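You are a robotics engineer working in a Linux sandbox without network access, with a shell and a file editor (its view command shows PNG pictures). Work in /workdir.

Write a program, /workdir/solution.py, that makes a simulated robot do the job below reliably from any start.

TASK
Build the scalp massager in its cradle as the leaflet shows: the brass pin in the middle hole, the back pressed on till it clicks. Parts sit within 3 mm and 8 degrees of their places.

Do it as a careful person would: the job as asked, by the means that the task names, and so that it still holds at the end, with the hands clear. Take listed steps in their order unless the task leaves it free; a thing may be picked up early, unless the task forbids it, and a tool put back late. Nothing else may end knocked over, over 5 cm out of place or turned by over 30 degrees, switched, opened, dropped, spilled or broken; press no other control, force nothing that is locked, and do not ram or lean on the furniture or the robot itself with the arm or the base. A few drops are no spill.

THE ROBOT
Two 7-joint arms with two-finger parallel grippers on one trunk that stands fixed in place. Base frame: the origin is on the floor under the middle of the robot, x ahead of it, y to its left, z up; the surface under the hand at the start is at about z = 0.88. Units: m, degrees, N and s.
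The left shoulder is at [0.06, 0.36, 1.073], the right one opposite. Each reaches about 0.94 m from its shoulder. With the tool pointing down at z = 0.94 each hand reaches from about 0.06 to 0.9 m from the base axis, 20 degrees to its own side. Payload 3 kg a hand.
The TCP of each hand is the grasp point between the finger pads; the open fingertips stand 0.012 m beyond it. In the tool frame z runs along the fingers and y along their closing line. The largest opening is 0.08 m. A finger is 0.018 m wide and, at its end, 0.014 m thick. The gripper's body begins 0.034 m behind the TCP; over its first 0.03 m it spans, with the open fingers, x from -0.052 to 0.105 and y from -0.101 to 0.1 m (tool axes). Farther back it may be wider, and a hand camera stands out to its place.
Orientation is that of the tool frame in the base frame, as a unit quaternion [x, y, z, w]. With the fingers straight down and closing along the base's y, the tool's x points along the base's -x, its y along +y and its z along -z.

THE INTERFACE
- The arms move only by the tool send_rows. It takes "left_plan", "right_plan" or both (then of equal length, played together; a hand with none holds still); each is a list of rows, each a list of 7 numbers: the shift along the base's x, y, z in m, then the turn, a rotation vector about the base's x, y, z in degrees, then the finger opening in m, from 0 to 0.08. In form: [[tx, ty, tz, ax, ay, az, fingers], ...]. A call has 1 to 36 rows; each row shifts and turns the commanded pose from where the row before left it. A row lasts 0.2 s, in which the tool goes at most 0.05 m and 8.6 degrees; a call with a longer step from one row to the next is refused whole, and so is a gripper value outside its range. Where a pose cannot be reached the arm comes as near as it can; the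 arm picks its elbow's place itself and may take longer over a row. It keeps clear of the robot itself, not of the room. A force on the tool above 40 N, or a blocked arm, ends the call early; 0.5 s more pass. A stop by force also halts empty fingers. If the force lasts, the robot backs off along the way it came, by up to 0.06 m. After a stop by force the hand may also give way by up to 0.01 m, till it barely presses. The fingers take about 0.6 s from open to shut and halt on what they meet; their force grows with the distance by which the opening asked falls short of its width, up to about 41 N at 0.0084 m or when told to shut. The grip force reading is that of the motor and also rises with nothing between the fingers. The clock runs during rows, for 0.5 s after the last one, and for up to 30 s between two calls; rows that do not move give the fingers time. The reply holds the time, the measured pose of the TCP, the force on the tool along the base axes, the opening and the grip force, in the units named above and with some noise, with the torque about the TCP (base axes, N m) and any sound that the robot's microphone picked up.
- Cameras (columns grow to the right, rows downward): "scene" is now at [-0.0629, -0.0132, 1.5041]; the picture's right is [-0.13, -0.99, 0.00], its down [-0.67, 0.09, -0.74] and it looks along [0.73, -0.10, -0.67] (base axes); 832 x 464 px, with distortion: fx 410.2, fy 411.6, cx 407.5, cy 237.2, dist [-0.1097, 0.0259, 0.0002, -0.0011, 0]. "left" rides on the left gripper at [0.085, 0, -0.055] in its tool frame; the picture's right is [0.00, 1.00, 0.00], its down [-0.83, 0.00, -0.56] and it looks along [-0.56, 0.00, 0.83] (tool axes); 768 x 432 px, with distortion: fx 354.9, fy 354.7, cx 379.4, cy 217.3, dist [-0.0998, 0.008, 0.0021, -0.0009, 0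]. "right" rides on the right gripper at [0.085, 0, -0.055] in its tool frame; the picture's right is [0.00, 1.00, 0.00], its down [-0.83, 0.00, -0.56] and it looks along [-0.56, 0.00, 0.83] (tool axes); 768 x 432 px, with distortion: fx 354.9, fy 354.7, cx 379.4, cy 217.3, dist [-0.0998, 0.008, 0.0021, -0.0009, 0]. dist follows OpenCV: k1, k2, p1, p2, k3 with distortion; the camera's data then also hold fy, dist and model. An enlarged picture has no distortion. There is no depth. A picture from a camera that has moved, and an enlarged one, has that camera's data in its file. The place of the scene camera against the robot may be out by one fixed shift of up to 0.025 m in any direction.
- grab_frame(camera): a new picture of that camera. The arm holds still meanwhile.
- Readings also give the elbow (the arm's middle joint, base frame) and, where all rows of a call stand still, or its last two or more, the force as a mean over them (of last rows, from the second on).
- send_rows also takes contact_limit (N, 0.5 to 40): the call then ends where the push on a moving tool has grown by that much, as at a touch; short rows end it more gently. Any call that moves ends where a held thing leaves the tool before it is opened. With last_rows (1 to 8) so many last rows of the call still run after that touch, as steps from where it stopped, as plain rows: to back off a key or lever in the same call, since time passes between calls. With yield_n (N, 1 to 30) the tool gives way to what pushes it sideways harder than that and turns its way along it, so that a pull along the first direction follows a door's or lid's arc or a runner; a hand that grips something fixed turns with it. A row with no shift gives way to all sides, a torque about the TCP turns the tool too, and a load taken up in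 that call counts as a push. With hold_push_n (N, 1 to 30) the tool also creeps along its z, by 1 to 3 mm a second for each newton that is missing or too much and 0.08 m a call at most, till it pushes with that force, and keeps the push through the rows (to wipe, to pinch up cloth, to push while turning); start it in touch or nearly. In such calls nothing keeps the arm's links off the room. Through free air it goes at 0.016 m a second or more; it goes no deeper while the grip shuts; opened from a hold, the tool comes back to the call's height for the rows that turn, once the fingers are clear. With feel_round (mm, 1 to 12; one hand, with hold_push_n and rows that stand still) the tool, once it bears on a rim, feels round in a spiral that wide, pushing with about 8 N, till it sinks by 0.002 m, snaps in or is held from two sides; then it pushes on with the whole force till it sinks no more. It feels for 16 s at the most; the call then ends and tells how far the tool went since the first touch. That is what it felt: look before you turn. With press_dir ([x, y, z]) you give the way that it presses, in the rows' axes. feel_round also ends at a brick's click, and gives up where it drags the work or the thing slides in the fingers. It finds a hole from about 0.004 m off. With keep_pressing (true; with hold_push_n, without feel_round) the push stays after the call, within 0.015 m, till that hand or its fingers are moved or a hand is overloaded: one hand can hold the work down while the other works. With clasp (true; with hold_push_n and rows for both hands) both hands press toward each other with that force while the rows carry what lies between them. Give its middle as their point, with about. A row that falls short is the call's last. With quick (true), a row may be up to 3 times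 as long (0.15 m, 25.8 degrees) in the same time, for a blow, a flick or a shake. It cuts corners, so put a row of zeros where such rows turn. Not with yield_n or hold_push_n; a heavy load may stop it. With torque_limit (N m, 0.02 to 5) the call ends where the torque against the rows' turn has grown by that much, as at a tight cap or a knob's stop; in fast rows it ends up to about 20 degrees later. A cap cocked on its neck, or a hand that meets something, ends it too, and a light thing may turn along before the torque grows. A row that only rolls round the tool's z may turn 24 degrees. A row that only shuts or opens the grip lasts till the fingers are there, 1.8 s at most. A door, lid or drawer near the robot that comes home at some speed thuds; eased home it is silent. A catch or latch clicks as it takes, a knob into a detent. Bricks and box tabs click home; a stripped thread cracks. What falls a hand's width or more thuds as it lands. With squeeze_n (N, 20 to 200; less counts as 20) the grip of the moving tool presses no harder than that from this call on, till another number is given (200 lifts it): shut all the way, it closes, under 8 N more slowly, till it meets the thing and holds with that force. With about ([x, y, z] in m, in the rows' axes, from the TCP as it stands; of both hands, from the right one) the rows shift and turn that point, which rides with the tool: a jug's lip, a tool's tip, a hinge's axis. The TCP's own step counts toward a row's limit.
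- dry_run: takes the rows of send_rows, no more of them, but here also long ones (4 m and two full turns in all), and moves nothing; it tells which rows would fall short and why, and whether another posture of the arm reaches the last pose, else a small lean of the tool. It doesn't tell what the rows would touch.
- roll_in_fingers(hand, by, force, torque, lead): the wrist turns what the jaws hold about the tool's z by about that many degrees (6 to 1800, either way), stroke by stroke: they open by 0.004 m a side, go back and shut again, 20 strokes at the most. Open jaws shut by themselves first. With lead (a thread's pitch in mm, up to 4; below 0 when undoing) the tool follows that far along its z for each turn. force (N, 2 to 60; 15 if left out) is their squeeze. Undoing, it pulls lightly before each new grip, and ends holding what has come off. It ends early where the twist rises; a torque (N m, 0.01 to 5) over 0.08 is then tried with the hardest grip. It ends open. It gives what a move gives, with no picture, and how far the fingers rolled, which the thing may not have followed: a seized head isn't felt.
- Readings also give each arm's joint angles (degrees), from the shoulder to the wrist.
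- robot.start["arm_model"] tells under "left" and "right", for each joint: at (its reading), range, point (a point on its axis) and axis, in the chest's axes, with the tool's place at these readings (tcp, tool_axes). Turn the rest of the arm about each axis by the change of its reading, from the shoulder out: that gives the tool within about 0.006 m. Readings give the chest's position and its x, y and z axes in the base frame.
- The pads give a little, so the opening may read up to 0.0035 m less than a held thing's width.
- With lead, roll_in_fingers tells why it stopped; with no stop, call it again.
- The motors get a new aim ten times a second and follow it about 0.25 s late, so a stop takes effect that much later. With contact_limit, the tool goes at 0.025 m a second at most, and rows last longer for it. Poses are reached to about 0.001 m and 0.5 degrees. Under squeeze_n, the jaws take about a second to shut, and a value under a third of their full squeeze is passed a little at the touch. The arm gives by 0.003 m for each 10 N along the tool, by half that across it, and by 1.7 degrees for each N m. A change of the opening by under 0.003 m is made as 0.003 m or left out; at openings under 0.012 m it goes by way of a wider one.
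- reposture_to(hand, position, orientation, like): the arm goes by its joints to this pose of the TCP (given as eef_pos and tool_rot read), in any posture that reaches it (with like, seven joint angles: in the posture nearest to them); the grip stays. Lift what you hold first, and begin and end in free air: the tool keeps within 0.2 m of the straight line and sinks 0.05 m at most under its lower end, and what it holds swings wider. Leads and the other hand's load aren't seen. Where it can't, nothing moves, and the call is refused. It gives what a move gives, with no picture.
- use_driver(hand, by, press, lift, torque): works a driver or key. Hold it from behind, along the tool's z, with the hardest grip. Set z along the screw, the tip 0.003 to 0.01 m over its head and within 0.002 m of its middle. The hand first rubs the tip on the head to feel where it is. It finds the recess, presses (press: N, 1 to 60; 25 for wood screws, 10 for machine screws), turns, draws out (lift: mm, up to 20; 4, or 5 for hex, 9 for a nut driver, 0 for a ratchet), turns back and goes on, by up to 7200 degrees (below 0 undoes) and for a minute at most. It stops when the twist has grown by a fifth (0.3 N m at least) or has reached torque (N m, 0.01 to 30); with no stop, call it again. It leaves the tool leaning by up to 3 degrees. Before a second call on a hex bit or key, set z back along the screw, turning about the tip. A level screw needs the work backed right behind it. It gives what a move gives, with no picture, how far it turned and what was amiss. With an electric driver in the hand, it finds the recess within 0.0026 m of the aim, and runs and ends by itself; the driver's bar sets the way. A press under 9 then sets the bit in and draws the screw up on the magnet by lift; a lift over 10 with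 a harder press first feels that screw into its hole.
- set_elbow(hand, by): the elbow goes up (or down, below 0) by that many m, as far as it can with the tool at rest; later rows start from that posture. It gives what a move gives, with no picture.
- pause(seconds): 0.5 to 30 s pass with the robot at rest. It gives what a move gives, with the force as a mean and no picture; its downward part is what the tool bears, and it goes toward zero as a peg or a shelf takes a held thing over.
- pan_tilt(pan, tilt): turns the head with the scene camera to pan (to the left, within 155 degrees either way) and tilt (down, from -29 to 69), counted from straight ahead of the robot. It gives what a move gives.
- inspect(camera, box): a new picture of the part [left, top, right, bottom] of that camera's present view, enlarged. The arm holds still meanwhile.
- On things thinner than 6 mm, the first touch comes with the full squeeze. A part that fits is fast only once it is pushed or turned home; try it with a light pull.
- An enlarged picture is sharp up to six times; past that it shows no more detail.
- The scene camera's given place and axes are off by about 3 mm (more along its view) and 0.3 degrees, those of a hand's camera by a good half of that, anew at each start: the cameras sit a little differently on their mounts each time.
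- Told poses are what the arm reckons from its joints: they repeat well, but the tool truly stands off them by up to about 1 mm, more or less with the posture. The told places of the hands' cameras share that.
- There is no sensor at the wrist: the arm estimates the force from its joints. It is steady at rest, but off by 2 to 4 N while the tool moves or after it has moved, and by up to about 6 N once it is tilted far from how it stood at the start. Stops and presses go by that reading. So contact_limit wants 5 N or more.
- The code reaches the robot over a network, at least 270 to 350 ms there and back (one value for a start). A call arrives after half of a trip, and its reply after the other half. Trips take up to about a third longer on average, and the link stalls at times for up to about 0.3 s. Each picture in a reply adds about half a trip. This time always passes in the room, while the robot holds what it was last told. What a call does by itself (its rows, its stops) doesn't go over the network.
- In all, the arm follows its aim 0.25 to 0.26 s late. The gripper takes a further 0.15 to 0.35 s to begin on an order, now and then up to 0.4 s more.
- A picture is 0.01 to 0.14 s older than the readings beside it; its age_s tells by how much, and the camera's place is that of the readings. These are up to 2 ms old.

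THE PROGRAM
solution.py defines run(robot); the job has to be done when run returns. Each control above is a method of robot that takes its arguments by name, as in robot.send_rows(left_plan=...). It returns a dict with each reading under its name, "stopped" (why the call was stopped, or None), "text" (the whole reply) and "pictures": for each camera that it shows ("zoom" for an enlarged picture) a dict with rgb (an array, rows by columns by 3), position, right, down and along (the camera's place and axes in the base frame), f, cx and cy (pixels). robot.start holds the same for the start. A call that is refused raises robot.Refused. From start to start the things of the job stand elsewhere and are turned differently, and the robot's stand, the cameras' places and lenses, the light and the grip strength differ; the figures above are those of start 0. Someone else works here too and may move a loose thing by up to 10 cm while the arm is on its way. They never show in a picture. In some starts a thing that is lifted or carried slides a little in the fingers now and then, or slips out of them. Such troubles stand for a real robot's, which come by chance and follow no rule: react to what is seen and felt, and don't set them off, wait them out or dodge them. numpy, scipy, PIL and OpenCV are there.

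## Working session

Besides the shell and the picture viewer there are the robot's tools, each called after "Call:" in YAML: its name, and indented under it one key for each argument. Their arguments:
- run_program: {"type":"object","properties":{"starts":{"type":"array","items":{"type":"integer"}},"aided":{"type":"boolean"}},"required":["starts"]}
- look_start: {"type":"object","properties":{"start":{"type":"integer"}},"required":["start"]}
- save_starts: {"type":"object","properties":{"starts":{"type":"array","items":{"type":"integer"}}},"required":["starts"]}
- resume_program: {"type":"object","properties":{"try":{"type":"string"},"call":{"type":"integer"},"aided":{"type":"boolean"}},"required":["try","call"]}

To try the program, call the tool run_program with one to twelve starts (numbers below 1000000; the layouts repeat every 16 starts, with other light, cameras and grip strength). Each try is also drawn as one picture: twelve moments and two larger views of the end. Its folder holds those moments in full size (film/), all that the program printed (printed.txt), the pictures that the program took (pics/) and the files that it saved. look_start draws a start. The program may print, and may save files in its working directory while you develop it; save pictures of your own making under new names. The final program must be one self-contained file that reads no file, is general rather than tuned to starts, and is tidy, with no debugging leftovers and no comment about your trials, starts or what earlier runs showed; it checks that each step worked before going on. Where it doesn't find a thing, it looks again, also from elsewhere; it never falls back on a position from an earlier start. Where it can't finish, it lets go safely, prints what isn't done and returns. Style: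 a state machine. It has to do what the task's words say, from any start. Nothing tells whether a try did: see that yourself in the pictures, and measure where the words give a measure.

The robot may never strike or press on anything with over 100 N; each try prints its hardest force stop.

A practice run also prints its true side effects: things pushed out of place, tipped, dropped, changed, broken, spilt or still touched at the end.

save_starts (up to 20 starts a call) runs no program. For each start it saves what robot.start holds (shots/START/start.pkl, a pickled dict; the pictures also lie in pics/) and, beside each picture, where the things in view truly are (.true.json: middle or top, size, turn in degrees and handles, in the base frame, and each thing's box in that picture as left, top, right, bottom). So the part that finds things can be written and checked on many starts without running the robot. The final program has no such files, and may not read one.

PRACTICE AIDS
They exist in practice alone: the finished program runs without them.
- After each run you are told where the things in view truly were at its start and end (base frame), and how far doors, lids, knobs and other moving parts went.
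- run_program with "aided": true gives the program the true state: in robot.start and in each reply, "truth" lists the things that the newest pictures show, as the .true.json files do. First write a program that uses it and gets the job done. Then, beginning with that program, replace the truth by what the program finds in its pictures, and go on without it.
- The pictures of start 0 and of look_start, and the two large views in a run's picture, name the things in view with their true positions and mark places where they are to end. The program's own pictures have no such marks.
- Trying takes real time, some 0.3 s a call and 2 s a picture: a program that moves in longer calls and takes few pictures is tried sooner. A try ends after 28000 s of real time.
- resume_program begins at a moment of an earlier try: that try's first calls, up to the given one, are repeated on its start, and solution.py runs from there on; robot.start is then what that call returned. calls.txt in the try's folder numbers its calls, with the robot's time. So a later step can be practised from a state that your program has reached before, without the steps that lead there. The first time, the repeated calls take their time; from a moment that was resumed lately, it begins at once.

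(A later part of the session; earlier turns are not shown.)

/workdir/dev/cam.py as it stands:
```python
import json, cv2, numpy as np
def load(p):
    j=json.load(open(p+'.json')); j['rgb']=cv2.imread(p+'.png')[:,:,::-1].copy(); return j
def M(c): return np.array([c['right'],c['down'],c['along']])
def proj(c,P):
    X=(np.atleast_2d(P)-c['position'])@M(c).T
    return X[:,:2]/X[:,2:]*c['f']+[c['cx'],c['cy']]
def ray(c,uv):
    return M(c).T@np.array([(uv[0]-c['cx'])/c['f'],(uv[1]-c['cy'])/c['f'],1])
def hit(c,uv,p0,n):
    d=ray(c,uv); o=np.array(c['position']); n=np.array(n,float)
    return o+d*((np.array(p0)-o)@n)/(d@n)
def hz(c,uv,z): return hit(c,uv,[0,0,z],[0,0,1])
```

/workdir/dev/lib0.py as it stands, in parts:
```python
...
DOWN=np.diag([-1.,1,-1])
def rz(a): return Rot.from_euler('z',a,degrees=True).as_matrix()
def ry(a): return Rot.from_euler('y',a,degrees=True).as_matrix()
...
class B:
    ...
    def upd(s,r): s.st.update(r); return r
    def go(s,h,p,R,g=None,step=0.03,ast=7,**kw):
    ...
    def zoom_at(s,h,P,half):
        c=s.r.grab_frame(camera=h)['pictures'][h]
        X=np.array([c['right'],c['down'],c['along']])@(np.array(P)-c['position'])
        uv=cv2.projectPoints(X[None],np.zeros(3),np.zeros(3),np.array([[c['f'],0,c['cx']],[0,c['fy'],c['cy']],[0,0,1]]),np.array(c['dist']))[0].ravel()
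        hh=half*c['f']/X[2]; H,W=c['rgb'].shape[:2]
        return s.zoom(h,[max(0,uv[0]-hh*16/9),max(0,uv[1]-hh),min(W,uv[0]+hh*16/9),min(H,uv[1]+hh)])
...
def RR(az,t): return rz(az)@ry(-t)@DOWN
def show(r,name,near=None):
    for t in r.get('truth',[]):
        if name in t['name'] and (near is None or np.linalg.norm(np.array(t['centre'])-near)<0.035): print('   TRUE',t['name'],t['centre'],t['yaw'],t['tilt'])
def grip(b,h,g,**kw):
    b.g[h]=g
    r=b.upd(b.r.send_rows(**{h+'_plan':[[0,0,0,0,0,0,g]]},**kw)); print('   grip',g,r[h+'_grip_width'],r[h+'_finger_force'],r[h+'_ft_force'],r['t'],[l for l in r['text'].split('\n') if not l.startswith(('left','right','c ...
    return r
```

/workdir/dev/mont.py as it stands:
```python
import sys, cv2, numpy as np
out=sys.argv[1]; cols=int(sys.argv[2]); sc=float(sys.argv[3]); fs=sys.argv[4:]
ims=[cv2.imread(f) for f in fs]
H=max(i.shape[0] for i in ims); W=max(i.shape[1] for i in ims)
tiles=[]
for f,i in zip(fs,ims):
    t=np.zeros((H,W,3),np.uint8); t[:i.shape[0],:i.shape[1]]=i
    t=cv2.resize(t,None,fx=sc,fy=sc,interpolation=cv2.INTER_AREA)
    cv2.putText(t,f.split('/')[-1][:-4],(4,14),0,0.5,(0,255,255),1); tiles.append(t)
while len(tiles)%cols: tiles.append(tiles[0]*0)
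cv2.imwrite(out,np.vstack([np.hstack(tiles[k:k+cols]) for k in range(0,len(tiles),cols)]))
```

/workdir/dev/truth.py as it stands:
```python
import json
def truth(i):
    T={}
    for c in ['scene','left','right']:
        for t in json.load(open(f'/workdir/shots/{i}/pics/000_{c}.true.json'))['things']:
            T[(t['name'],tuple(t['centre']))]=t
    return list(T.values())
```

Call:
run_program:
  starts: [12]
  aided: true

```text
start 12: the program ran to its end; ended at 86 s after 56 calls; force stops 0; side effects: none; picture: runs/007_start12/film.png
truly, at the start (base frame, m): brass pin middle [0.655, 0.155, 0.911], turned -90.0 degrees; wooden pin middle [0.555, 0.203, 0.897], turned -18.0 degrees; wooden pin middle [0.595, 0.155, 0.914], turned -90.0 degrees; wooden pin middle [0.655, 0.21, 0.914], turned -90.0 degrees; wooden pin middle [0.715, 0.21, 0.914], turned -90.0 degrees; wooden pin middle [0.715, 0.155, 0.914], turned -90.0 degrees; wooden pin middle [0.775, 0.21, 0.914], turned -90.0 degrees; pressure disc middle [0.583, 0.089, 0.901], turned -158.0 degrees; massager back middle [0.745, -0.095, 0.919], turned -90.0 degrees; kitchen scale tare button middle [0.506, 0.307, 0.899], slid to -0.0 (shut 0.0, open 0.002); kitchen scale middle [0.59, 0.365, 0.889], turned -88.0 degrees; saucepan middle [0.653, -0.271, 0.922], turned -175.0 degrees; massager head middle [0.685, 0.045, 0.939], turned -90.0 degrees
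truly, at the end (base frame, m): brass pin middle [0.685, 0.045, 0.923], turned -103.0 degrees; wooden pin middle [0.685, 0.021, 0.92], turned 83.0 degrees; wooden pin middle [0.684, 0.07, 0.92], turned -105.0 degrees; wooden pin middle [0.655, 0.21, 0.914], turned -90.0 degrees; wooden pin middle [0.715, 0.21, 0.914], turned -90.0 degrees; wooden pin middle [0.715, 0.155, 0.914], turned -90.0 degrees; wooden pin middle [0.775, 0.21, 0.914], turned -90.0 degrees; pressure disc middle [0.583, 0.089, 0.901], turned -158.0 degrees; massager back middle [0.745, -0.095, 0.919], turned -90.0 degrees; massager head middle [0.685, 0.045, 0.939], turned -90.0 degrees; massager parts board middle [0.685, 0.045, 0.906], turned -90.0 degrees; saucepan middle [0.653, -0.271, 0.922], turned -175.0 degrees; massager leaflet middle [0.975, 0.043, 1.013], turned -88.0 degrees; kitchen scale tare button middle [0.506, 0.307, 0.899], slid to -0.0 (shut 0.0, open 0.002); kitchen scale middle [0.59, 0.365, 0.889], turned -88.0 degrees
truly, parts that move: kitchen scale tare button slides from 0 (shut) to 2 (open) mm: -0 at the start, -0 to -0 on the way, -0 at the end
, 103.4, -13.6, 43.0, 13.4] [-1.7, -0.3, 0.7] 0.0133
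   TRUE wooden pin [0.685, 0.071, 1.004] -110.0 1
   want [0.685 0.071 1.004]
go left [0.684  0.0714 0.9789] err [-0.2 -0.6 -1.3] [-0.16 -0.03 -0.01] None [5.5, 24.4, 21.1, 105.8, -15.6, 37.1, 15.0] [0.6, -0.1, 2.7] 0.0133
go left [0.684  0.0714 0.9689] err [-0.2  0.4  0. ] [-0.27 -0.01 -0.02] stopped in row 9 (left hand): the force on the tool changed by as much as was asked; the commanded pose now lies on the row's line, as far along as the tool got [5.6, 25.0, 20.8, 106.3, -15.9, 36.0, 15.2] [-0.2, 1.5, 2.2] 0.0133
   grip 0.022 0.0223 0.0 [-0.2, 1.7, 1.5] 53.7 []
go left [0.684  0.0714 1.0249] err [-0.5  0.5 -0.1] [-0.27 -0.01 -0.02] None [4.8, 20.7, 22.2, 103.9, -12.8, 42.4, 13.1] [-0.2, 1.1, 0.0] 0.0223
   TRUE brass pin [0.685, 0.045, 0.923] -103.0 0
   TRUE wooden pin [0.685, 0.07, 0.92] -105.0 0
go left [0.5491 0.1848 0.9875] err [-0.5 -0.4 -0.5] [ 0.04 -0.25 -0.34] None [9.2, 9.5, 24.8, 123.7, -50.2, 72.2, -47.1] [-2.1, -3.4, 1.5] 0.0223
go left [0.5491 0.1848 0.9225] err [0.2 0.1 0.7] [ 0.2  -0.04  0.38] None [10.1, 17.0, 23.4, 123.7, -54.4, 69.4, -40.4] [-3.7, -2.0, 1.3] 0.0223
go left [0.5491 0.1848 0.9075] err [ 0.4  0.1 -0.5] [ 0.05  0.02 -0.13] None [10.3, 18.8, 22.9, 123.8, -56.0, 68.2, -38.9] [-2.9, -2.3, 3.7] 0.0223
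   grip 0.0 0.0133 19.9 [-2.2, -2.7, 2.8] 66.0 []
go left [0.5491 0.1848 0.9275] err [ 0.  -0.   0.7] [-0.04  0.08 -0.02] None [10.1, 16.2, 23.4, 124.0, -54.3, 69.2, -41.1] [-0.8, -0.9, -1.2] 0.0133
go left [0.5491 0.1848 0.9975] err [ 0.6  0.2 -0.4] [-0.04  0.08 -0.02] None [9.6, 8.8, 24.4, 123.0, -49.1, 73.1, -48.5] [0.0, -3.0, 0.0] 0.0133
   TRUE wooden pin [0.556, 0.203, 0.988] -16.0 83
go left [0.6773 0.0238 1.0241] err [-1.6  0.8 -1.3] [-0.6  -0.64 -1.26] None [16.1, 18.7, 10.2, 115.5, -35.6, 8.9, 37.0] [-6.6, 8.9, -1.8] 0.0133
   TRUE wooden pin [0.682, 0.022, 1.002] 83.0 1
   want [0.685 0.021 1.004]
go left [0.6773 0.0238 0.9781] err [ 1.  -1.8  1.1] [0.52 0.45 1.41] None [20.4, 23.4, 5.2, 113.4, -44.0, 8.3, 47.4] [-0.2, 0.9, 1.2] 0.0133
go left [0.6773 0.0238 0.9691] err [0.6 0.2 0.8] [-0.08  0.33  0.22] None [20.3, 24.3, 4.6, 113.8, -44.7, 6.1, 47.3] [-0.7, 1.1, 1.1] 0.0133
   grip 0.022 0.0223 0.0 [-0.7, 1.6, 1.4] 83.0 []
go left [0.6773 0.0238 1.0241] err [ 0.6  1.2 -3.6] [ 1.31 -0.79 -0.46] None [16.3, 19.1, 10.0, 114.3, -39.8, 11.1, 40.4] [-1.4, 3.5, -11.2] 0.0223
   TRUE brass pin [0.685, 0.045, 0.923] -103.0 0
   TRUE wooden pin [0.685, 0.021, 0.92] 83.0 0
```

```bash
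cd /workdir; R=runs/007_start12; head -24 $R/printed.txt | cut -c1-210; Z=($R/pics/*zoom.png); echo ${#Z[@]}; python3 dev/mont.py dev/a.png 4 0.6 ${Z[@]}
```

```text
go right [ 0.45 -0.36  1.2 ] err [ 0.6  1.2 -0.6] [0.23 0.   0.  ] None [7.1, -30.8, -5.6, 129.9, -2.7, 80.7, 2.8] [0.5, -0.9, 1.9] 0.08
go right [ 0.6641 -0.0736  1.0872] err [-1.3 -1.1  0.6] [-0.05 -0.08  0.18] None [23.1, 14.7, -1.6, 100.1, 20.9, 56.3, -68.9] [-1.1, -1.9, 1.3] 0.08
go left [0.6525 0.155  1.0104] err [-0.6 -0.5 -0.5] [0.2  0.29 0.16] None [5.2, 9.5, 14.3, 123.9, -24.6, 25.4, 39.3] [-0.9, 1.9, 0.2] 0.0242
go left [0.6525 0.155  0.9454] err [ 0.2  0.5 -0.2] [-0.31 -0.29 -0.19] None [7.8, 16.2, 9.8, 125.2, -34.0, 17.1, 47.3] [-1.5, 0.8, 1.9] 0.0242
go left [0.6525 0.155  0.9304] err [ 0.5 -0.8  0.4] [-0.02  0.04  0.11] None [9.1, 18.0, 8.5, 124.6, -35.9, 16.5, 49.5] [1.0, 0.2, 2.5] 0.0242
   grip 0.0 0.0134 24.4 [0.7, 0.0, 2.5] 14.8 []
go left [0.6525 0.155  0.9504] err [-0.7  0.5 -0.4] [-0.02  0.04  0.11] None [7.8, 15.6, 10.1, 125.1, -33.0, 18.3, 46.7] [-1.9, 0.8, -0.3] 0.0134
go left [0.6525 0.155  1.0204] err [-0.6 -0.2  0.4] [-0.02  0.18  0.11] None [5.4, 8.3, 14.2, 123.8, -23.0, 26.3, 37.8] [-1.5, 1.3, -0.6] 0.0134
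   TRUE brass pin [0.654, 0.155, 1.001] -90.0 2
go left [0.6826 0.0459 1.0204] err [ 0.5  0.5 -0. ] [ 0.17 -0.14 -0.02] None [7.5, 19.9, 20.3, 109.4, -19.8, 28.0, 20.8] [-0.6, 0.5, -2.3] 0.0134
   TRUE brass pin [0.685, 0.045, 1.0] -110.0 2
   want [0.685 0.045 1.001]
go left [0.6826 0.0459 0.9744] err [-0.3 -0.5  0.1] [ 0.02 -0.25 -0.52] None [9.3, 23.8, 17.9, 110.7, -23.3, 22.8, 23.3] [0.3, 0.5, -0.6] 0.0134
go left [0.6826 0.0459 0.9644] err [ 0.4  0.3 -0. ] [-0.02  0.03  0.41] None [10.1, 24.7, 16.9, 110.7, -24.0, 22.2, 24.8] [0.6, -0.4, 1.6] 0.0133
   grip 0.022 0.0223 0.0 [0.6, -0.3, 1.8] 28.8 []
go left [0.6826 0.0459 1.0204] err [-0.2 -0.3 -0.6] [ 0.01  0.26 -0.06] None [7.8, 19.9, 20.2, 109.3, -19.1, 28.4, 20.3] [1.3, 1.7, -0.7] 0.0223
   TRUE brass pin [0.685, 0.044, 0.923] -103.0 0
go left [0.594  0.155  1.0149] err [-0.6  0.   0. ] [ 0.14 -0.06 -0.21] None [4.1, 2.1, 17.8, 129.2, -10.9, 35.1, 29.7] [0.6, 0.0, 1.2] 0.0223
go left [0.594  0.155  0.9499] err [ 0.  -0.6  0.1] [ 0.07 -0.17  0.36] None [5.0, 9.1, 16.1, 131.3, -17.9, 26.9, 36.0] [-0.6, 0.6, -0.4] 0.0223
go left [0.594  0.155  0.9349] err [0.6 0.9 0.3] [-0.44 -0.06 -0.17] None [5.0, 10.8, 15.7, 131.8, -18.7, 24.5, 36.1] [-1.7, -0.2, 0.7] 0.0223
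   grip 0.0 0.0133 24.8 [-1.7, -0.4, 0.6] 39.3 []
go left [0.594  0.155  0.9549] err [-1.3 -0.1 -0.5] [ 0.14  0.3  -0.21] None [4.7, 8.4, 16.5, 131.4, -16.4, 27.8, 34.2] [-0.8, 1.5, -0.9] 0.0133
go left [0.594  0.155  1.0249] err [-0.1 -0.5 -0.5] [-0.04 -0.06  0.34] None [4.3, 1.3, 17.6, 128.5, -10.3, 36.6, 29.7] [-2.0, 0.0, -0.2] 0.0133
   TRUE wooden pin [0.595, 0.155, 1.003] -90.0 1
12
```

View /workdir/dev/a.png

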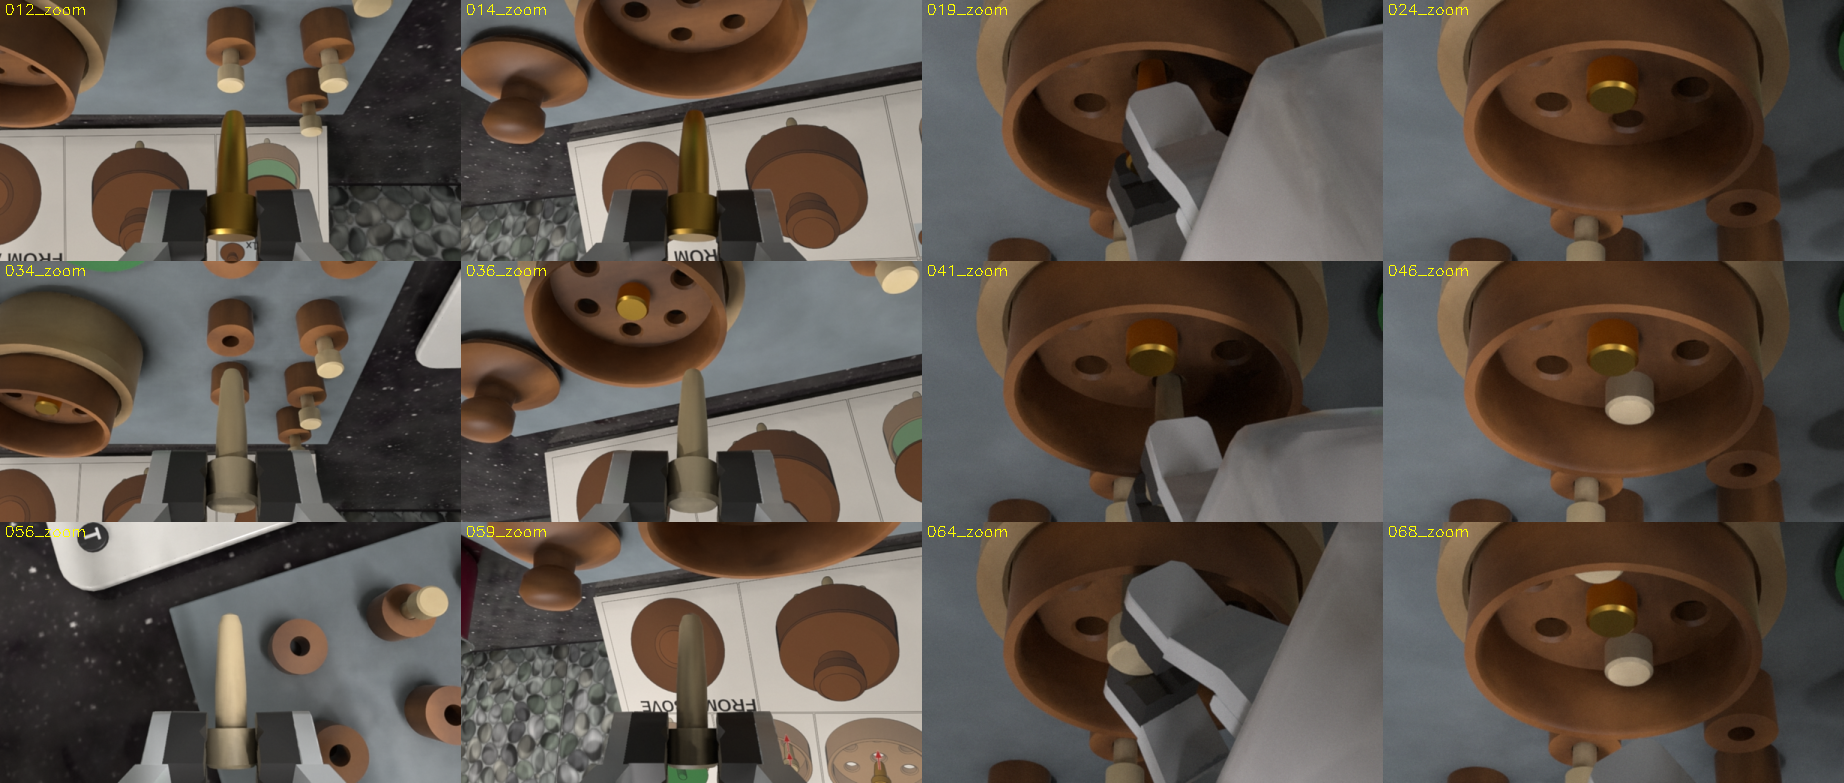

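```bash
cd /workdir; cat dev/lib0.py > solution.py; cat >> solution.py <<'EOF'
def run(robot):
    b=B(robot); cup=np.array([0.685,0.045,0.932]); Z=np.array([0,0,1.]); h='left'
    b.upd(robot.pause(seconds=0.5))
    print(b.st['text'])
    def insert(R,off,L,hole,depth):
        head=hole+Z*(L-0.005)
        b.go(h,head+Z*0.05-R@off,R)
        b.go(h,head+Z*0.004-R@off,R,step=0.01)
        b.go(h,head-Z*depth-R@off,R,step=0.001,contact_limit=5)
        grip(b,h,0.022)
        b.go(h,head+Z*0.05-R@off,R)
    def pick(R,off,head):
        b.go(h,head+Z*0.08-R@off,R,g=0.024)
        b.go(h,head+Z*0.015-R@off,R,step=0.015)
        b.go(h,head-R@off,R,step=0.002,contact_limit=6)
        grip(b,h,0.0,squeeze_n=25)
        r=b.go(h,head+Z*0.02-R@off,R,step=0.002)
        b.go(h,head+Z*0.09-R@off,R)
    off=np.array([0,0,0.004])
    for p,a,dep,e in [((0.655,0.21),30,0.002,0),((0.715,0.21),150,0.004,0.003),((0.715,0.155),210,0.0,0),((0.775,0.21),330,0.008,0)]:
        pick(RR(0,15),off,np.array([*p,0.931])); insert(RR(-20,15),off,0.044,cup+[0.024*np.cos(np.radians(a))+e,0.024*np.sin(np.radians(a)),0],dep)
    b.zoom_at('right',cup+[0,0,0.02],0.035)
    show(robot.grab_frame(camera='right'),'',cup)
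    # finger thickness against the stand at (0.655,0.21), from its left
    for z in (0.921,0.915,0.907):
        b.go(h,[0.655,0.255,0.97],DOWN,g=0.0)
        b.go(h,[0.655,0.252,z],DOWN,step=0.01)
        b.go(h,[0.655,0.232,z],DOWN,step=0.0008,contact_limit=6)
        r=b.upd(robot.pause(seconds=0.5)); print('SIDE',z,r['left_eef_pos'],r['left_ft_force'],r['left_grip_width'])
        b.go(h,[0.655,0.255,z],DOWN,step=0.01)
    b.go(h,[0.655,0.255,1.0],DOWN)
    print('DISC')
    R=RR(90,0); off=np.array([0,0,0.005])
    R=RR(30,0)
    pick(R,off,np.array([0.583,0.089,0.905]))
    show(robot.inspect(camera=h,box=[130,80,630,400]),'disc')
    R=RR(0,0)
    b.go(h,[0.685+0.002,0.045,1.0],R)
    show(robot.inspect(camera=h,box=[130,80,630,400]),'disc')
    b.go(h,[0.685+0.002,0.045,0.98],R)
    b.go(h,[0.685+0.002,0.045,0.955],R,step=0.001,contact_limit=6)
    b.zoom_at('right',cup+[0,0,0.02],0.035)
    grip(b,h,0.025)
    b.go(h,[0.685,0.045,1.05],R)
    b.zoom_at('right',cup+[0,0,0.02],0.035)
    show(robot.grab_frame(camera='right'),'',cup)
EOF
```

```text
(no output)
```

Call:
resume_program:
  try: "007_start12"
  call: 56
  aided: true

```text
start 12: the program ran to its end; ended at 235 s after 82 calls; force stops 0; side effects: none; picture: runs/008_start12/film.png
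truly, at the start (base frame, m): brass pin middle [0.655, 0.155, 0.911], turned -90.0 degrees; wooden pin middle [0.555, 0.203, 0.897], turned -18.0 degrees; wooden pin middle [0.595, 0.155, 0.914], turned -90.0 degrees; wooden pin middle [0.655, 0.21, 0.914], turned -90.0 degrees; wooden pin middle [0.715, 0.21, 0.914], turned -90.0 degrees; wooden pin middle [0.715, 0.155, 0.914], turned -90.0 degrees; wooden pin middle [0.775, 0.21, 0.914], turned -90.0 degrees; pressure disc middle [0.583, 0.089, 0.901], turned -158.0 degrees; massager back middle [0.745, -0.095, 0.919], turned -90.0 degrees; kitchen scale tare button middle [0.506, 0.307, 0.899], slid to -0.0 (shut 0.0, open 0.002); kitchen scale middle [0.59, 0.365, 0.889], turned -88.0 degrees; saucepan middle [0.653, -0.271, 0.922], turned -175.0 degrees; massager head middle [0.685, 0.045, 0.939], turned -90.0 degrees
truly, at the end (base frame, m): brass pin middle [0.686, 0.044, 0.923], turned -105.0 degrees; wooden pin middle [0.685, 0.02, 0.92], turned 81.0 degrees; wooden pin middle [0.686, 0.068, 0.92], turned -106.0 degrees; wooden pin middle [0.707, 0.056, 0.92], turned -110.0 degrees; wooden pin middle [0.665, 0.057, 0.92], turned -106.0 degrees; wooden pin middle [0.665, 0.033, 0.92], turned -111.0 degrees; wooden pin middle [0.706, 0.032, 0.92], turned -104.0 degrees; pressure disc middle [0.686, 0.044, 0.951], turned 172.0 degrees; massager back middle [0.745, -0.095, 0.919], turned -90.0 degrees; massager head middle [0.686, 0.044, 0.939], turned -92.0 degrees; massager parts board middle [0.685, 0.045, 0.906], turned -90.0 degrees; saucepan middle [0.653, -0.271, 0.922], turned -175.0 degrees; massager leaflet middle [0.975, 0.043, 1.013], turned -88.0 degrees; kitchen scale tare button middle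 [0.506, 0.307, 0.899], slid to -0.0 (shut 0.0, open 0.002); kitchen scale middle [0.59, 0.365, 0.889], turned -88.0 degrees
truly, parts that move: kitchen scale tare button slides from 0 (shut) to 2 (open) mm: -0 at the start, -0 to -0 on the way, -0 at the end
.9, 44.0, 17.3] [0.1, 1.6, 2.1] 0.0
SIDE 0.907 [0.6549, 0.2391, 0.907] [-0.1, 1.7, 2.3] 0.0
go left [0.655 0.255 0.907] err [ 0.1 -0.1  1. ] [ 0.11  0.   -0.11] None [-4.8, 22.2, 15.5, 115.0, -8.5, 43.8, 15.6] [-1.7, -1.1, 0.3] 0.0
go left [0.655 0.255 1.   ] err [ 0.1  0.4 -1.1] [ 0.11 -0.11  0.46] None [-5.5, 14.2, 16.5, 111.7, -5.0, 54.7, 13.8] [-2.4, 1.8, -1.1] 0.0
DISC
go left [0.583 0.089 0.99 ] err [ 0.2 -0.5  0.8] [-0.02 -0.36  0.13] None [8.7, 12.5, 19.6, 115.6, -5.4, 52.4, 61.3] [-0.4, 0.0, 0.0] 0.024
go left [0.583 0.089 0.925] err [ 0.6 -0.7 -0.5] [-0.05 -0.25 -0.09] None [9.7, 18.5, 18.3, 118.2, -8.2, 44.2, 62.9] [-0.1, 0.9, 0.1] 0.024
go left [0.583 0.089 0.91 ] err [ 0.   0.3 -0.1] [-0.17  0.19 -0.09] None [9.9, 20.0, 18.0, 118.4, -8.5, 42.9, 63.0] [-0.9, -0.7, 2.1] 0.024
   grip 0.0 0.011 20.6 [-0.9, -0.6, 2.1] 215.9 []
go left [0.583 0.089 0.93 ] err [-0.4  0.2  0.2] [-0.17  0.19 -0.09] None [9.6, 17.9, 18.4, 118.0, -7.5, 45.3, 62.3] [-1.6, 0.2, -1.1] 0.011
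go left [0.583 0.089 1.   ] err [-0.3  0.6 -1.1] [ 0.39 -0.13 -0.09] None [9.3, 11.8, 19.0, 115.1, -5.3, 53.9, 60.9] [0.1, 1.7, -0.6] 0.011
   TRUE pressure disc [0.582, 0.089, 0.991] -158.0 1
go left [0.687 0.045 1.   ] err [0.5 0.8 1. ] [-0.23  0.11 -0.11] None [10.4, 32.4, 20.5, 85.1, -11.7, 64.8, 33.0] [-1.7, -0.7, -0.7] 0.011
   TRUE pressure disc [0.687, 0.045, 0.992] 172.0 0
go left [0.687 0.045 0.98 ] err [-0.5 -1.2 -0.2] [-0.23  0.11  0.  ] None [9.3, 33.9, 22.2, 86.3, -13.5, 62.5, 34.3] [-0.6, 0.0, 1.4] 0.011
go left [0.687 0.045 0.955] err [-0.4 -1.4  5. ] [0.34 0.23 0.  ] stopped in row 24 (left hand): the force on the tool changed by as much as was asked; the commanded pose now lies on the row's line, as far along as the tool got [9.8, 35.2, 21.5, 87.0, -14.2, 60.8, 34.7] [-0.5, 0.9, 1.6] 0.011
   grip 0.025 0.025 0.1 [-0.9, 0.8, 0.8] 232.2 []
go left [0.685 0.045 1.05 ] err [-0.5  3.6 -9.1] [2.29 0.34 0.69] None [10.6, 30.9, 21.5, 81.2, -13.4, 71.7, 34.5] [1.3, 1.6, -16.3] 0.025
   TRUE brass pin [0.686, 0.044, 0.923] -105.0 0
   TRUE wooden pin [0.685, 0.02, 0.92] 81.0 0
   TRUE wooden pin [0.686, 0.068, 0.92] -106.0 0
   TRUE wooden pin [0.707, 0.056, 0.92] -110.0 0
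   TRUE wooden pin [0.665, 0.057, 0.92] -106.0 0
   TRUE wooden pin [0.665, 0.033, 0.92] -111.0 0
   TRUE wooden pin [0.706, 0.032, 0.92] -104.0 0
   TRUE pressure disc [0.686, 0.044, 0.951] 172.0 0
   TRUE massager head [0.686, 0.044, 0.939] -92.0 0
   TRUE massager parts board [0.685, 0.045, 0.906] -90.0 0
```

```bash
cd /workdir; R=runs/008_start12; grep -E "stopped|SIDE|TRUE|allow" $R/printed.txt | cut -c1-110 | head -24; cat >> dev/lib0.py <<'EOF'
def extra(r): return [l for l in r['text'].split('\n') if not l.startswith(('left_','right_','chest','head','t:'))]
EOF
cat dev/lib0.py > solution.py; cat >> solution.py <<'EOF'
def run(robot):
    b=B(robot); cup=np.array([0.686,0.044,0.932]); Z=np.array([0,0,1.]); h='right'
    b.upd(robot.pause(seconds=0.5))
    b.go('left',[0.6,0.2,1.05],DOWN)
    b.go('left',[0.45,0.36,1.2],DOWN)
    b.zoom_at('scene',cup,0.05)
    R=RR(20,10); off=np.array([0,0,0.0]); head=np.array([0.745,-0.095,0.935])
    b.go(h,head+Z*0.1-R@off,R,g=0.055)
    b.go(h,head+Z*0.02-R@off,R,step=0.015)
    b.go(h,head-R@off,R,step=0.002,contact_limit=6)
    grip(b,h,0.0,squeeze_n=200)
    b.go(h,head+Z*0.09-R@off,R)
    show(robot.inspect(camera=h,box=[80,80,680,420]),'back')
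    b.zoom_at('scene',head+Z*0.07,0.05)
    P=np.array([0.686+0.0015,0.044,1.025])
    b.go(h,P,R)
    show(robot.inspect(camera=h,box=[80,80,680,420]),'back')
    b.go(h,P-Z*0.02,R)
    r=b.go(h,P-Z*0.045,R,step=0.001,contact_limit=6); print(extra(r))
    show(robot.inspect(camera='scene',box=[340,180,480,300]),'massager ',cup+Z*0.03)
    for f in (8,15,22,28):
        r=b.upd(robot.send_rows(right_plan=[[0,0,0,0,0,0,0]]*8,hold_push_n=f,press_dir=[0,0,-1]) if 0 else robot.send_rows(right_plan=[[0,0,0,0,0,0,0]]*8,hold_push_n=f)); print(f,r['right_eef_pos'],r['right_ft_force'],r['stopped'],extra(r),r.keys()-robot.start.keys())
        show(robot.inspect(camera='scene',box=[340,180,480,300]),'massager ',cup+Z*0.03)
    grip(b,h,0.055)
    b.go(h,P+Z*0.05,R)
    b.zoom_at('scene',cup,0.05)
EOF
```

```text
   TRUE brass pin [0.686, 0.044, 0.923] -104.0 0
   TRUE wooden pin [0.685, 0.02, 0.92] 82.0 0
   TRUE wooden pin [0.685, 0.069, 0.92] -106.0 0
   TRUE wooden pin [0.706, 0.056, 0.92] -109.0 0
   TRUE wooden pin [0.664, 0.057, 0.92] -105.0 0
   TRUE wooden pin [0.664, 0.033, 0.92] -110.0 0
   TRUE wooden pin [0.706, 0.032, 0.92] -103.0 0
   TRUE massager head [0.685, 0.044, 0.939] -91.0 0
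   TRUE massager parts board [0.685, 0.045, 0.906] -90.0 0
go left [0.655 0.232 0.921] err [0.6 5.4 0. ] [ 0.    0.34 -0.11] stopped in row 22 (left hand): the force on 
SIDE 0.921 [0.6556, 0.2374, 0.921] [-0.4, 0.8, -1.0] 0.0
go left [0.655 0.232 0.915] err [0.2 5.5 0.7] [ 0.11  0.   -0.11] stopped in row 21 (left hand): the force on 
SIDE 0.915 [0.6551, 0.2375, 0.9157] [0.3, 1.3, 0.4] 0.0
go left [0.655 0.232 0.907] err [-0.1  7.   0.1] [ 0.11  0.   -0.11] stopped in row 18 (left hand): the force 
SIDE 0.907 [0.6549, 0.2391, 0.907] [-0.1, 1.7, 2.3] 0.0
   TRUE pressure disc [0.582, 0.089, 0.991] -158.0 1
   TRUE pressure disc [0.687, 0.045, 0.992] 172.0 0
go left [0.687 0.045 0.955] err [-0.4 -1.4  5. ] [0.34 0.23 0.  ] stopped in row 24 (left hand): the force on 
   TRUE brass pin [0.686, 0.044, 0.923] -105.0 0
   TRUE wooden pin [0.685, 0.02, 0.92] 81.0 0
   TRUE wooden pin [0.686, 0.068, 0.92] -106.0 0
   TRUE wooden pin [0.707, 0.056, 0.92] -110.0 0
   TRUE wooden pin [0.665, 0.057, 0.92] -106.0 0
   TRUE wooden pin [0.665, 0.033, 0.92] -111.0 0
```

Call:
resume_program:
  try: "008_start12"
  call: 138
  aided: true

```text
start 12: the program ran to its end; ended at 281 s after 30 calls; force stops 0; side effects: none; picture: runs/009_start12/film.png
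truly, at the start (base frame, m): brass pin middle [0.655, 0.155, 0.911], turned -90.0 degrees; wooden pin middle [0.555, 0.203, 0.897], turned -18.0 degrees; wooden pin middle [0.595, 0.155, 0.914], turned -90.0 degrees; wooden pin middle [0.655, 0.21, 0.914], turned -90.0 degrees; wooden pin middle [0.715, 0.21, 0.914], turned -90.0 degrees; wooden pin middle [0.715, 0.155, 0.914], turned -90.0 degrees; wooden pin middle [0.775, 0.21, 0.914], turned -90.0 degrees; pressure disc middle [0.583, 0.089, 0.901], turned -158.0 degrees; massager back middle [0.745, -0.095, 0.919], turned -90.0 degrees; kitchen scale tare button middle [0.506, 0.307, 0.899], slid to -0.0 (shut 0.0, open 0.002); kitchen scale middle [0.59, 0.365, 0.889], turned -88.0 degrees; saucepan middle [0.653, -0.271, 0.922], turned -175.0 degrees; massager head middle [0.685, 0.045, 0.939], turned -90.0 degrees
truly, at the end (base frame, m): brass pin middle [0.686, 0.045, 0.923], turned -105.0 degrees; wooden pin middle [0.685, 0.021, 0.92], turned 82.0 degrees; wooden pin middle [0.687, 0.07, 0.92], turned -107.0 degrees; wooden pin middle [0.665, 0.034, 0.92], turned -111.0 degrees; wooden pin middle [0.707, 0.033, 0.92], turned -81.0 degrees; massager back middle [0.686, 0.045, 0.974], turned -90.0 degrees; massager head middle [0.686, 0.045, 0.939], turned -91.0 degrees; massager parts board middle [0.685, 0.045, 0.906], turned -90.0 degrees; massager leaflet middle [0.975, 0.043, 1.013], turned -88.0 degrees; kitchen scale tare button middle [0.506, 0.307, 0.899], slid to -0.0 (shut 0.0, open 0.002); kitchen scale middle [0.59, 0.365, 0.889], turned -88.0 degrees; saucepan middle [0.653, -0.271, 0.922], turned -175.0 degrees
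truly, parts that move: kitchen scale tare button slides from 0 (shut) to 2 (open) mm: -0 at the start, -0 to -0 on the way, -0 at the end
 [0.745, -0.096, 1.011] -90.0 0
go right [0.6875 0.044  1.025 ] err [0.5 0.7 0.3] [ 0.37 -0.31  0.27] None [42.0, 33.0, -11.5, 81.5, 5.0, 55.9, 10.3] [0.1, -1.7, -1.3] 0.0356
   TRUE massager back [0.688, 0.045, 1.011] -89.0 1
go right [0.6875 0.044  1.005 ] err [-0.8  0.7  0.7] [-0.15  0.2  -0.25] None [42.1, 34.2, -11.4, 82.3, 4.9, 54.6, 10.9] [-0.1, -1.7, 0.2] 0.0356
go right [0.6875 0.044  0.98  ] err [-1.1  1.  10.3] [ 0.08  0.24 -0.23] stopped in row 20 (right hand): the force on the tool changed by as much as was asked; the commanded pose now lies on the row's line, as far along as the tool got [41.8, 35.0, -11.0, 83.4, 5.2, 52.7, 10.7] [-0.3, -1.1, 1.3] 0.0356
["right joints allow a turn about the tool's z of: [120.0, -240.0]", "stopped in row 20 (right hand): the force on the tool changed by as much as was asked; the commanded pose now lies on the row's line, as far along as the tool got"]
   TRUE massager back [0.686, 0.045, 0.976] -90.0 0
   TRUE massager head [0.686, 0.045, 0.939] -91.0 0
8 [0.6867, 0.0451, 0.9902] [-3.9, -1.2, 7.1] None ["right joints allow a turn about the tool's z of: [120.0, -240.0]"] {'left_mean force', "right joints allow a turn about the tool's z of", 'right_mean force'}
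   TRUE massager back [0.687, 0.045, 0.975] -90.0 0
   TRUE massager head [0.686, 0.045, 0.939] -91.0 0
15 [0.6868, 0.0454, 0.9901] [-5.4, -2.4, 12.6] None ["right joints allow a turn about the tool's z of: [120.0, -240.0]"] {'left_mean force', "right joints allow a turn about the tool's z of", 'right_mean force'}
   TRUE massager back [0.687, 0.045, 0.975] -90.0 0
   TRUE massager head [0.686, 0.045, 0.939] -91.0 0
22 [0.687, 0.0458, 0.9892] [-11.6, -5.5, 20.1] None ["right joints allow a turn about the tool's z of: [120.0, -240.0]", 'heard: snap'] {'left_mean force', "right joints allow a turn about the tool's z of", 'right_mean force', 'heard'}
   TRUE massager back [0.687, 0.045, 0.975] -90.0 1
   TRUE massager head [0.686, 0.045, 0.94] -91.0 1
28 [0.6872, 0.046, 0.9892] [-15.3, -7.4, 25.0] None ["right joints allow a turn about the tool's z of: [120.0, -240.0]"] {'left_mean force', "right joints allow a turn about the tool's z of", 'right_mean force'}
   TRUE massager back [0.687, 0.045, 0.975] -90.0 1
   TRUE massager head [0.686, 0.045, 0.94] -91.0 1
   grip 0.055 0.0545 0.1 [0.4, -0.9, 0.4] 279.0 []
go right [0.6875 0.044  1.075 ] err [  3.1  -1.2 -16.7] [-0.23  0.4   0.34] None [40.9, 32.6, -10.7, 76.9, 4.2, 61.7, 10.4] [0.5, -0.8, -1.1] 0.0545
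```

```bash
cd /workdir; cat > dev/t_ik.py <<'EOF'
import sys,pickle; sys.path.insert(0,'dev')
from lib0 import *
from cam import *
np.set_printoptions(precision=1,suppress=True,linewidth=150)
s=pickle.load(open('shots/7/start.pkl','rb')); m=s['arm_model']['left']
at=np.radians(m['at']); pts=np.array(m['point'])+s['chest position']; ax=np.array(m['axis']); tcp=np.array(m['tcp'])+s['chest position']; A=np.array(m['tool_axes']).T
def fk(q):
    R=np.eye(3); t=np.zeros(3); P=[];W=[]
    for i in range(7):
        P.append(R@pts[i]+t); W.append(R@ax[i])
        Ri=Rot.from_rotvec(ax[i]*(q[i]-at[i])).as_matrix(); t=t+R@(pts[i]-Ri@pts[i]); R=R@Ri
    p=R@tcp+t; W=np.array(W); return p,R@A,np.vstack([np.cross(W,p-np.array(P)).T,W.T])
def follow(q,p1,R1,n=30):
    p0,R0,_=fk(q); w=Rot.from_matrix(R1@R0.T).as_rotvec()
    for k in range(1,n+1):
        p=p0+(p1-p0)*k/n; R=Rot.from_rotvec(w*k/n).as_matrix()@R0
        for _ in range(2):
            a,B_,J=fk(q); q=q+np.linalg.pinv(J)@np.r_[p-a,Rot.from_matrix(R@B_.T).as_rotvec()]
    return q
R34=ry(-34)@rz(180)@DOWN
seq=[([0.5,0.15,1.2],rz(-85)@DOWN,[17.7,-13.5,6.9,114.4,1.6,79.2,-61.0]),([0.5,0.15,1.2],rz(-170)@DOWN,[25.7,-13.4,-0.2,114.2,0.1,79.3,-144.6]),([0.6461,-0.005,1.0469],R34,[31.1,15.5,2.4,110.6,-38.6,30.2,-116.9]),([0.5811,0.13,1.0069],R34,[24.5,0.6,-3.2,137.2,-50.8,15.2,-112.5]),([0.669,0.13,1.1047],ry(-10)@rz(180)@DOWN,[22.0,11.6,-0.6,101.0,-3.7,58.0,-157.0]),([0.62,0.2137,1.093],rz(-90)@DOWN,[21.4,4.4,-7.0,109.7,0.8,66.0,-75.8]),([0.5362,0.13,1.093],DOWN,[26.0,-4.2,-0.3,120.2,0.2,63.9,25.7]),([0.45,0.36,1.2],DOWN,[20.7,-32.1,-16.1,129.7,-8.5,81.7,8.0])]
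q=at
for p,R,j in seq:
    q2=follow(q,np.array(p),R); print(np.degrees(q2)-j, (fk(np.radians(j))[0]-p)*1e3); q=np.radians(j)
c=load('shots/7/pics/000_scene')
K=np.array([[c['f'],0,c['cx']],[0,c['fy'],c['cy']],[0,0,1]])
def und(uv):
    x=cv2.undistortPoints(np.array([[uv]],float),K,np.array(c['dist'])).ravel(); return x*c['f']+[c['cx'],c['cy']]
cup=np.array([0.685,-0.005,0])
for n,uv,z in [('wall/counter corner',(209,160),.88),('wall front',(55,425),.88),('rack low front right',(182,178),1.0),('counter front',(400,440),.88),('cup',(416,218),.955)]: print(n,(hz(c,und(uv),z)-cup)*1e3)
# leaflet: corners, width known 0.42?
c=load('runs/002_start7/pics/001_zoom')
a,b=hz(c,(127,443),0.886),hz(c,(690,443),0.886); print('leaf bottom',(a-cup)*1e3,(b-cup)*1e3)
a,b=hz(c,(114,22),1.145),hz(c,(702,22),1.145); print('leaf top',(a-cup)*1e3,(b-cup)*1e3)
EOF
python3 dev/t_ik.py; python3 -c "
import sys; sys.path.insert(0,'dev')
from truth import truth
import json,glob
for i in range(16):
    for t in truth(i):
        if 'leaflet' in t['name']: print(i,t)
"
```

```text
[ 0.1 -0.1 -0.   0.1  0.  -0.2  0.2] [ 0.   0.8 -0. ]
[ 0.  -0.   0.   0.3 -0.1 -0.3  0.1] [-0.2 -0.1  1.6]
[ 0.5 -0.  -0.6 -0.  -0.1  0.  -0.1] [-0.5 -0.7 -0.2]
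[ 0.9  0.  -0.7 -0.1  0.9  0.3 -0.5] [0.3 1.2 0.1]
[ 0.4  0.  -0.4 -0.  -0.4  0.1  0.4] [ 0.4 -0.1  0.4]
[ 1.4  0.  -1.4  0.1 -0.1 -0.1 -0. ] [-0.3  0.   0.5]
[ 1.1  0.1 -0.9 -0.1 -0.3  0.1  0.2] [0.2 0.4 0.3]
[-4.2  0.5  3.3  0.1  1.8 -0.4 -1.4] [-0.2  0.5 -0.7]
wall/counter corner [407.4 652.3 880. ]
wall front [-463.3  583.9  880. ]
rack low front right [  99.8  563.3 1000. ]
counter front [-461.3   20.2  880. ]
cup [  0.9  -5.4 955. ]
leaf bottom [194.7 225.  886. ] [ 198.9 -197.7  886. ]
leaf top [ 351.7  228.1 1145. ] [ 356.  -196.7 1145. ]
0 {'name': 'massager leaflet', 'centre': [0.962, -0.152, 1.013], 'size': [0.42, 0.193, 0.265], 'yaw': -94.0, 'tilt': 0, 'foot_top_z': [0.88, 1.145], 'box': [211, 264, 595, 478]}
1 {'name': 'massager leaflet', 'centre': [1.016, -0.008, 1.013], 'size': [0.42, 0.193, 0.265], 'yaw': -93.0, 'tilt': 0, 'foot_top_z': [0.88, 1.145], 'box': [312, 271, 664, 474]}
15 {'name': 'massager leaflet', 'centre': [1.012, 0.011, 1.013], 'size': [0.42, 0.193, 0.265], 'yaw': -89.0, 'tilt': 0, 'foot_top_z': [0.88, 1.145], 'box': [340, 261, 703, 484]}
```

```bash
cd /workdir; cat > dev/t_prof.py <<'EOF'
import sys; sys.path.insert(0,'dev')
from cam import *
from scipy import ndimage as ni
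np.set_printoptions(precision=2,suppress=True,linewidth=170)
P='runs/005_start7/pics/'
def rect(c,foot,u,L,Rr,s=0.05):
    # image resampled on the plane through the axis that faces the camera
    foot=np.array(foot); u=np.array(u,float); u/=np.linalg.norm(u)
    v=np.cross(u,foot-c['position']); v/=np.linalg.norm(v)
    h=np.arange(-4,L+4,s); r=np.arange(-Rr,Rr,s)
    X=foot+h[None,:,None]*u/1e3+r[:,None,None]*v/1e3
    uv=proj(c,X.reshape(-1,3)).reshape(len(r),len(h),2).astype(np.float32)
    return cv2.remap(c['rgb'],uv[...,0],uv[...,1],cv2.INTER_CUBIC),h,r
c=load(P+'017_zoom')
tip=hz(c,(553,1034-922),0.8948); top=hz(c,(226,1203-922),0.9002)
print(np.linalg.norm(top-tip))
im,h,r=rect(c,tip,top-tip,44,9)
g=(im[...,0].astype(float)-im[...,2]); g=ni.gaussian_filter(g,1.5)
out=[]
for k in range(80,len(h)-60,20):
    col=g[:,k]; m=np.where(col>(col[len(r)//2]*0.8+np.median(col[:10]))/2-3)[0]
    if len(m): out.append((h[k],(r[m[-1]]-r[m[0]])/2))
print(' '.join('%.0f:%.2f'%o for o in out))
tiles=[im]
c=load('runs/007_start12/pics/056_zoom'); print(c['position'])
cv2.imwrite('dev/a.png',np.vstack([cv2.resize(t,None,fx=1,fy=1) for t in tiles])[:,:,::-1])
EOF
python3 dev/t_prof.py; R=runs/009_start12/pics; ls $R; python3 dev/mont.py dev/b.png 3 0.75 $(ls $R/*zoom.png | sed -n '1,5p;10p')
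```

```text
0.04311396408053321
-0:2.15 1:2.80 2:3.15 3:3.48 4:3.68 5:6.28 6:5.75 7:5.65 8:5.80 9:5.98 10:6.13 11:6.23 12:6.23 13:6.33 14:6.35 15:6.38 16:6.38 17:6.43 18:6.45 19:6.48 20:6.53 21:4.43 22:4.50 23:4.50 24:4.48 25:4.48 26:4.48 27:4.50 28:4.48 29:4.48 30:4.48 31:4.45 32:4.50 33:6.85 34:7.13 35:7.13 36:7.10 37:7.10 38:7.08 39:7.13 40:7.10 41:7.10 42:7.10 43:6.63 44:5.30
[0.5567, 0.2058, 1.0956]
170_right.json
170_right.png
175_scene.json
175_scene.png
176_zoom.json
176_zoom.png
182_zoom.json
182_zoom.png
183_scene.json
183_scene.png
184_zoom.json
184_zoom.png
186_zoom.json
186_zoom.png
189_zoom.json
189_zoom.png
191_zoom.json
191_zoom.png
194_zoom.json
194_zoom.png
196_zoom.json
196_zoom.png
198_zoom.json
198_zoom.png
201_scene.json
201_scene.png
202_zoom.json
202_zoom.png
```

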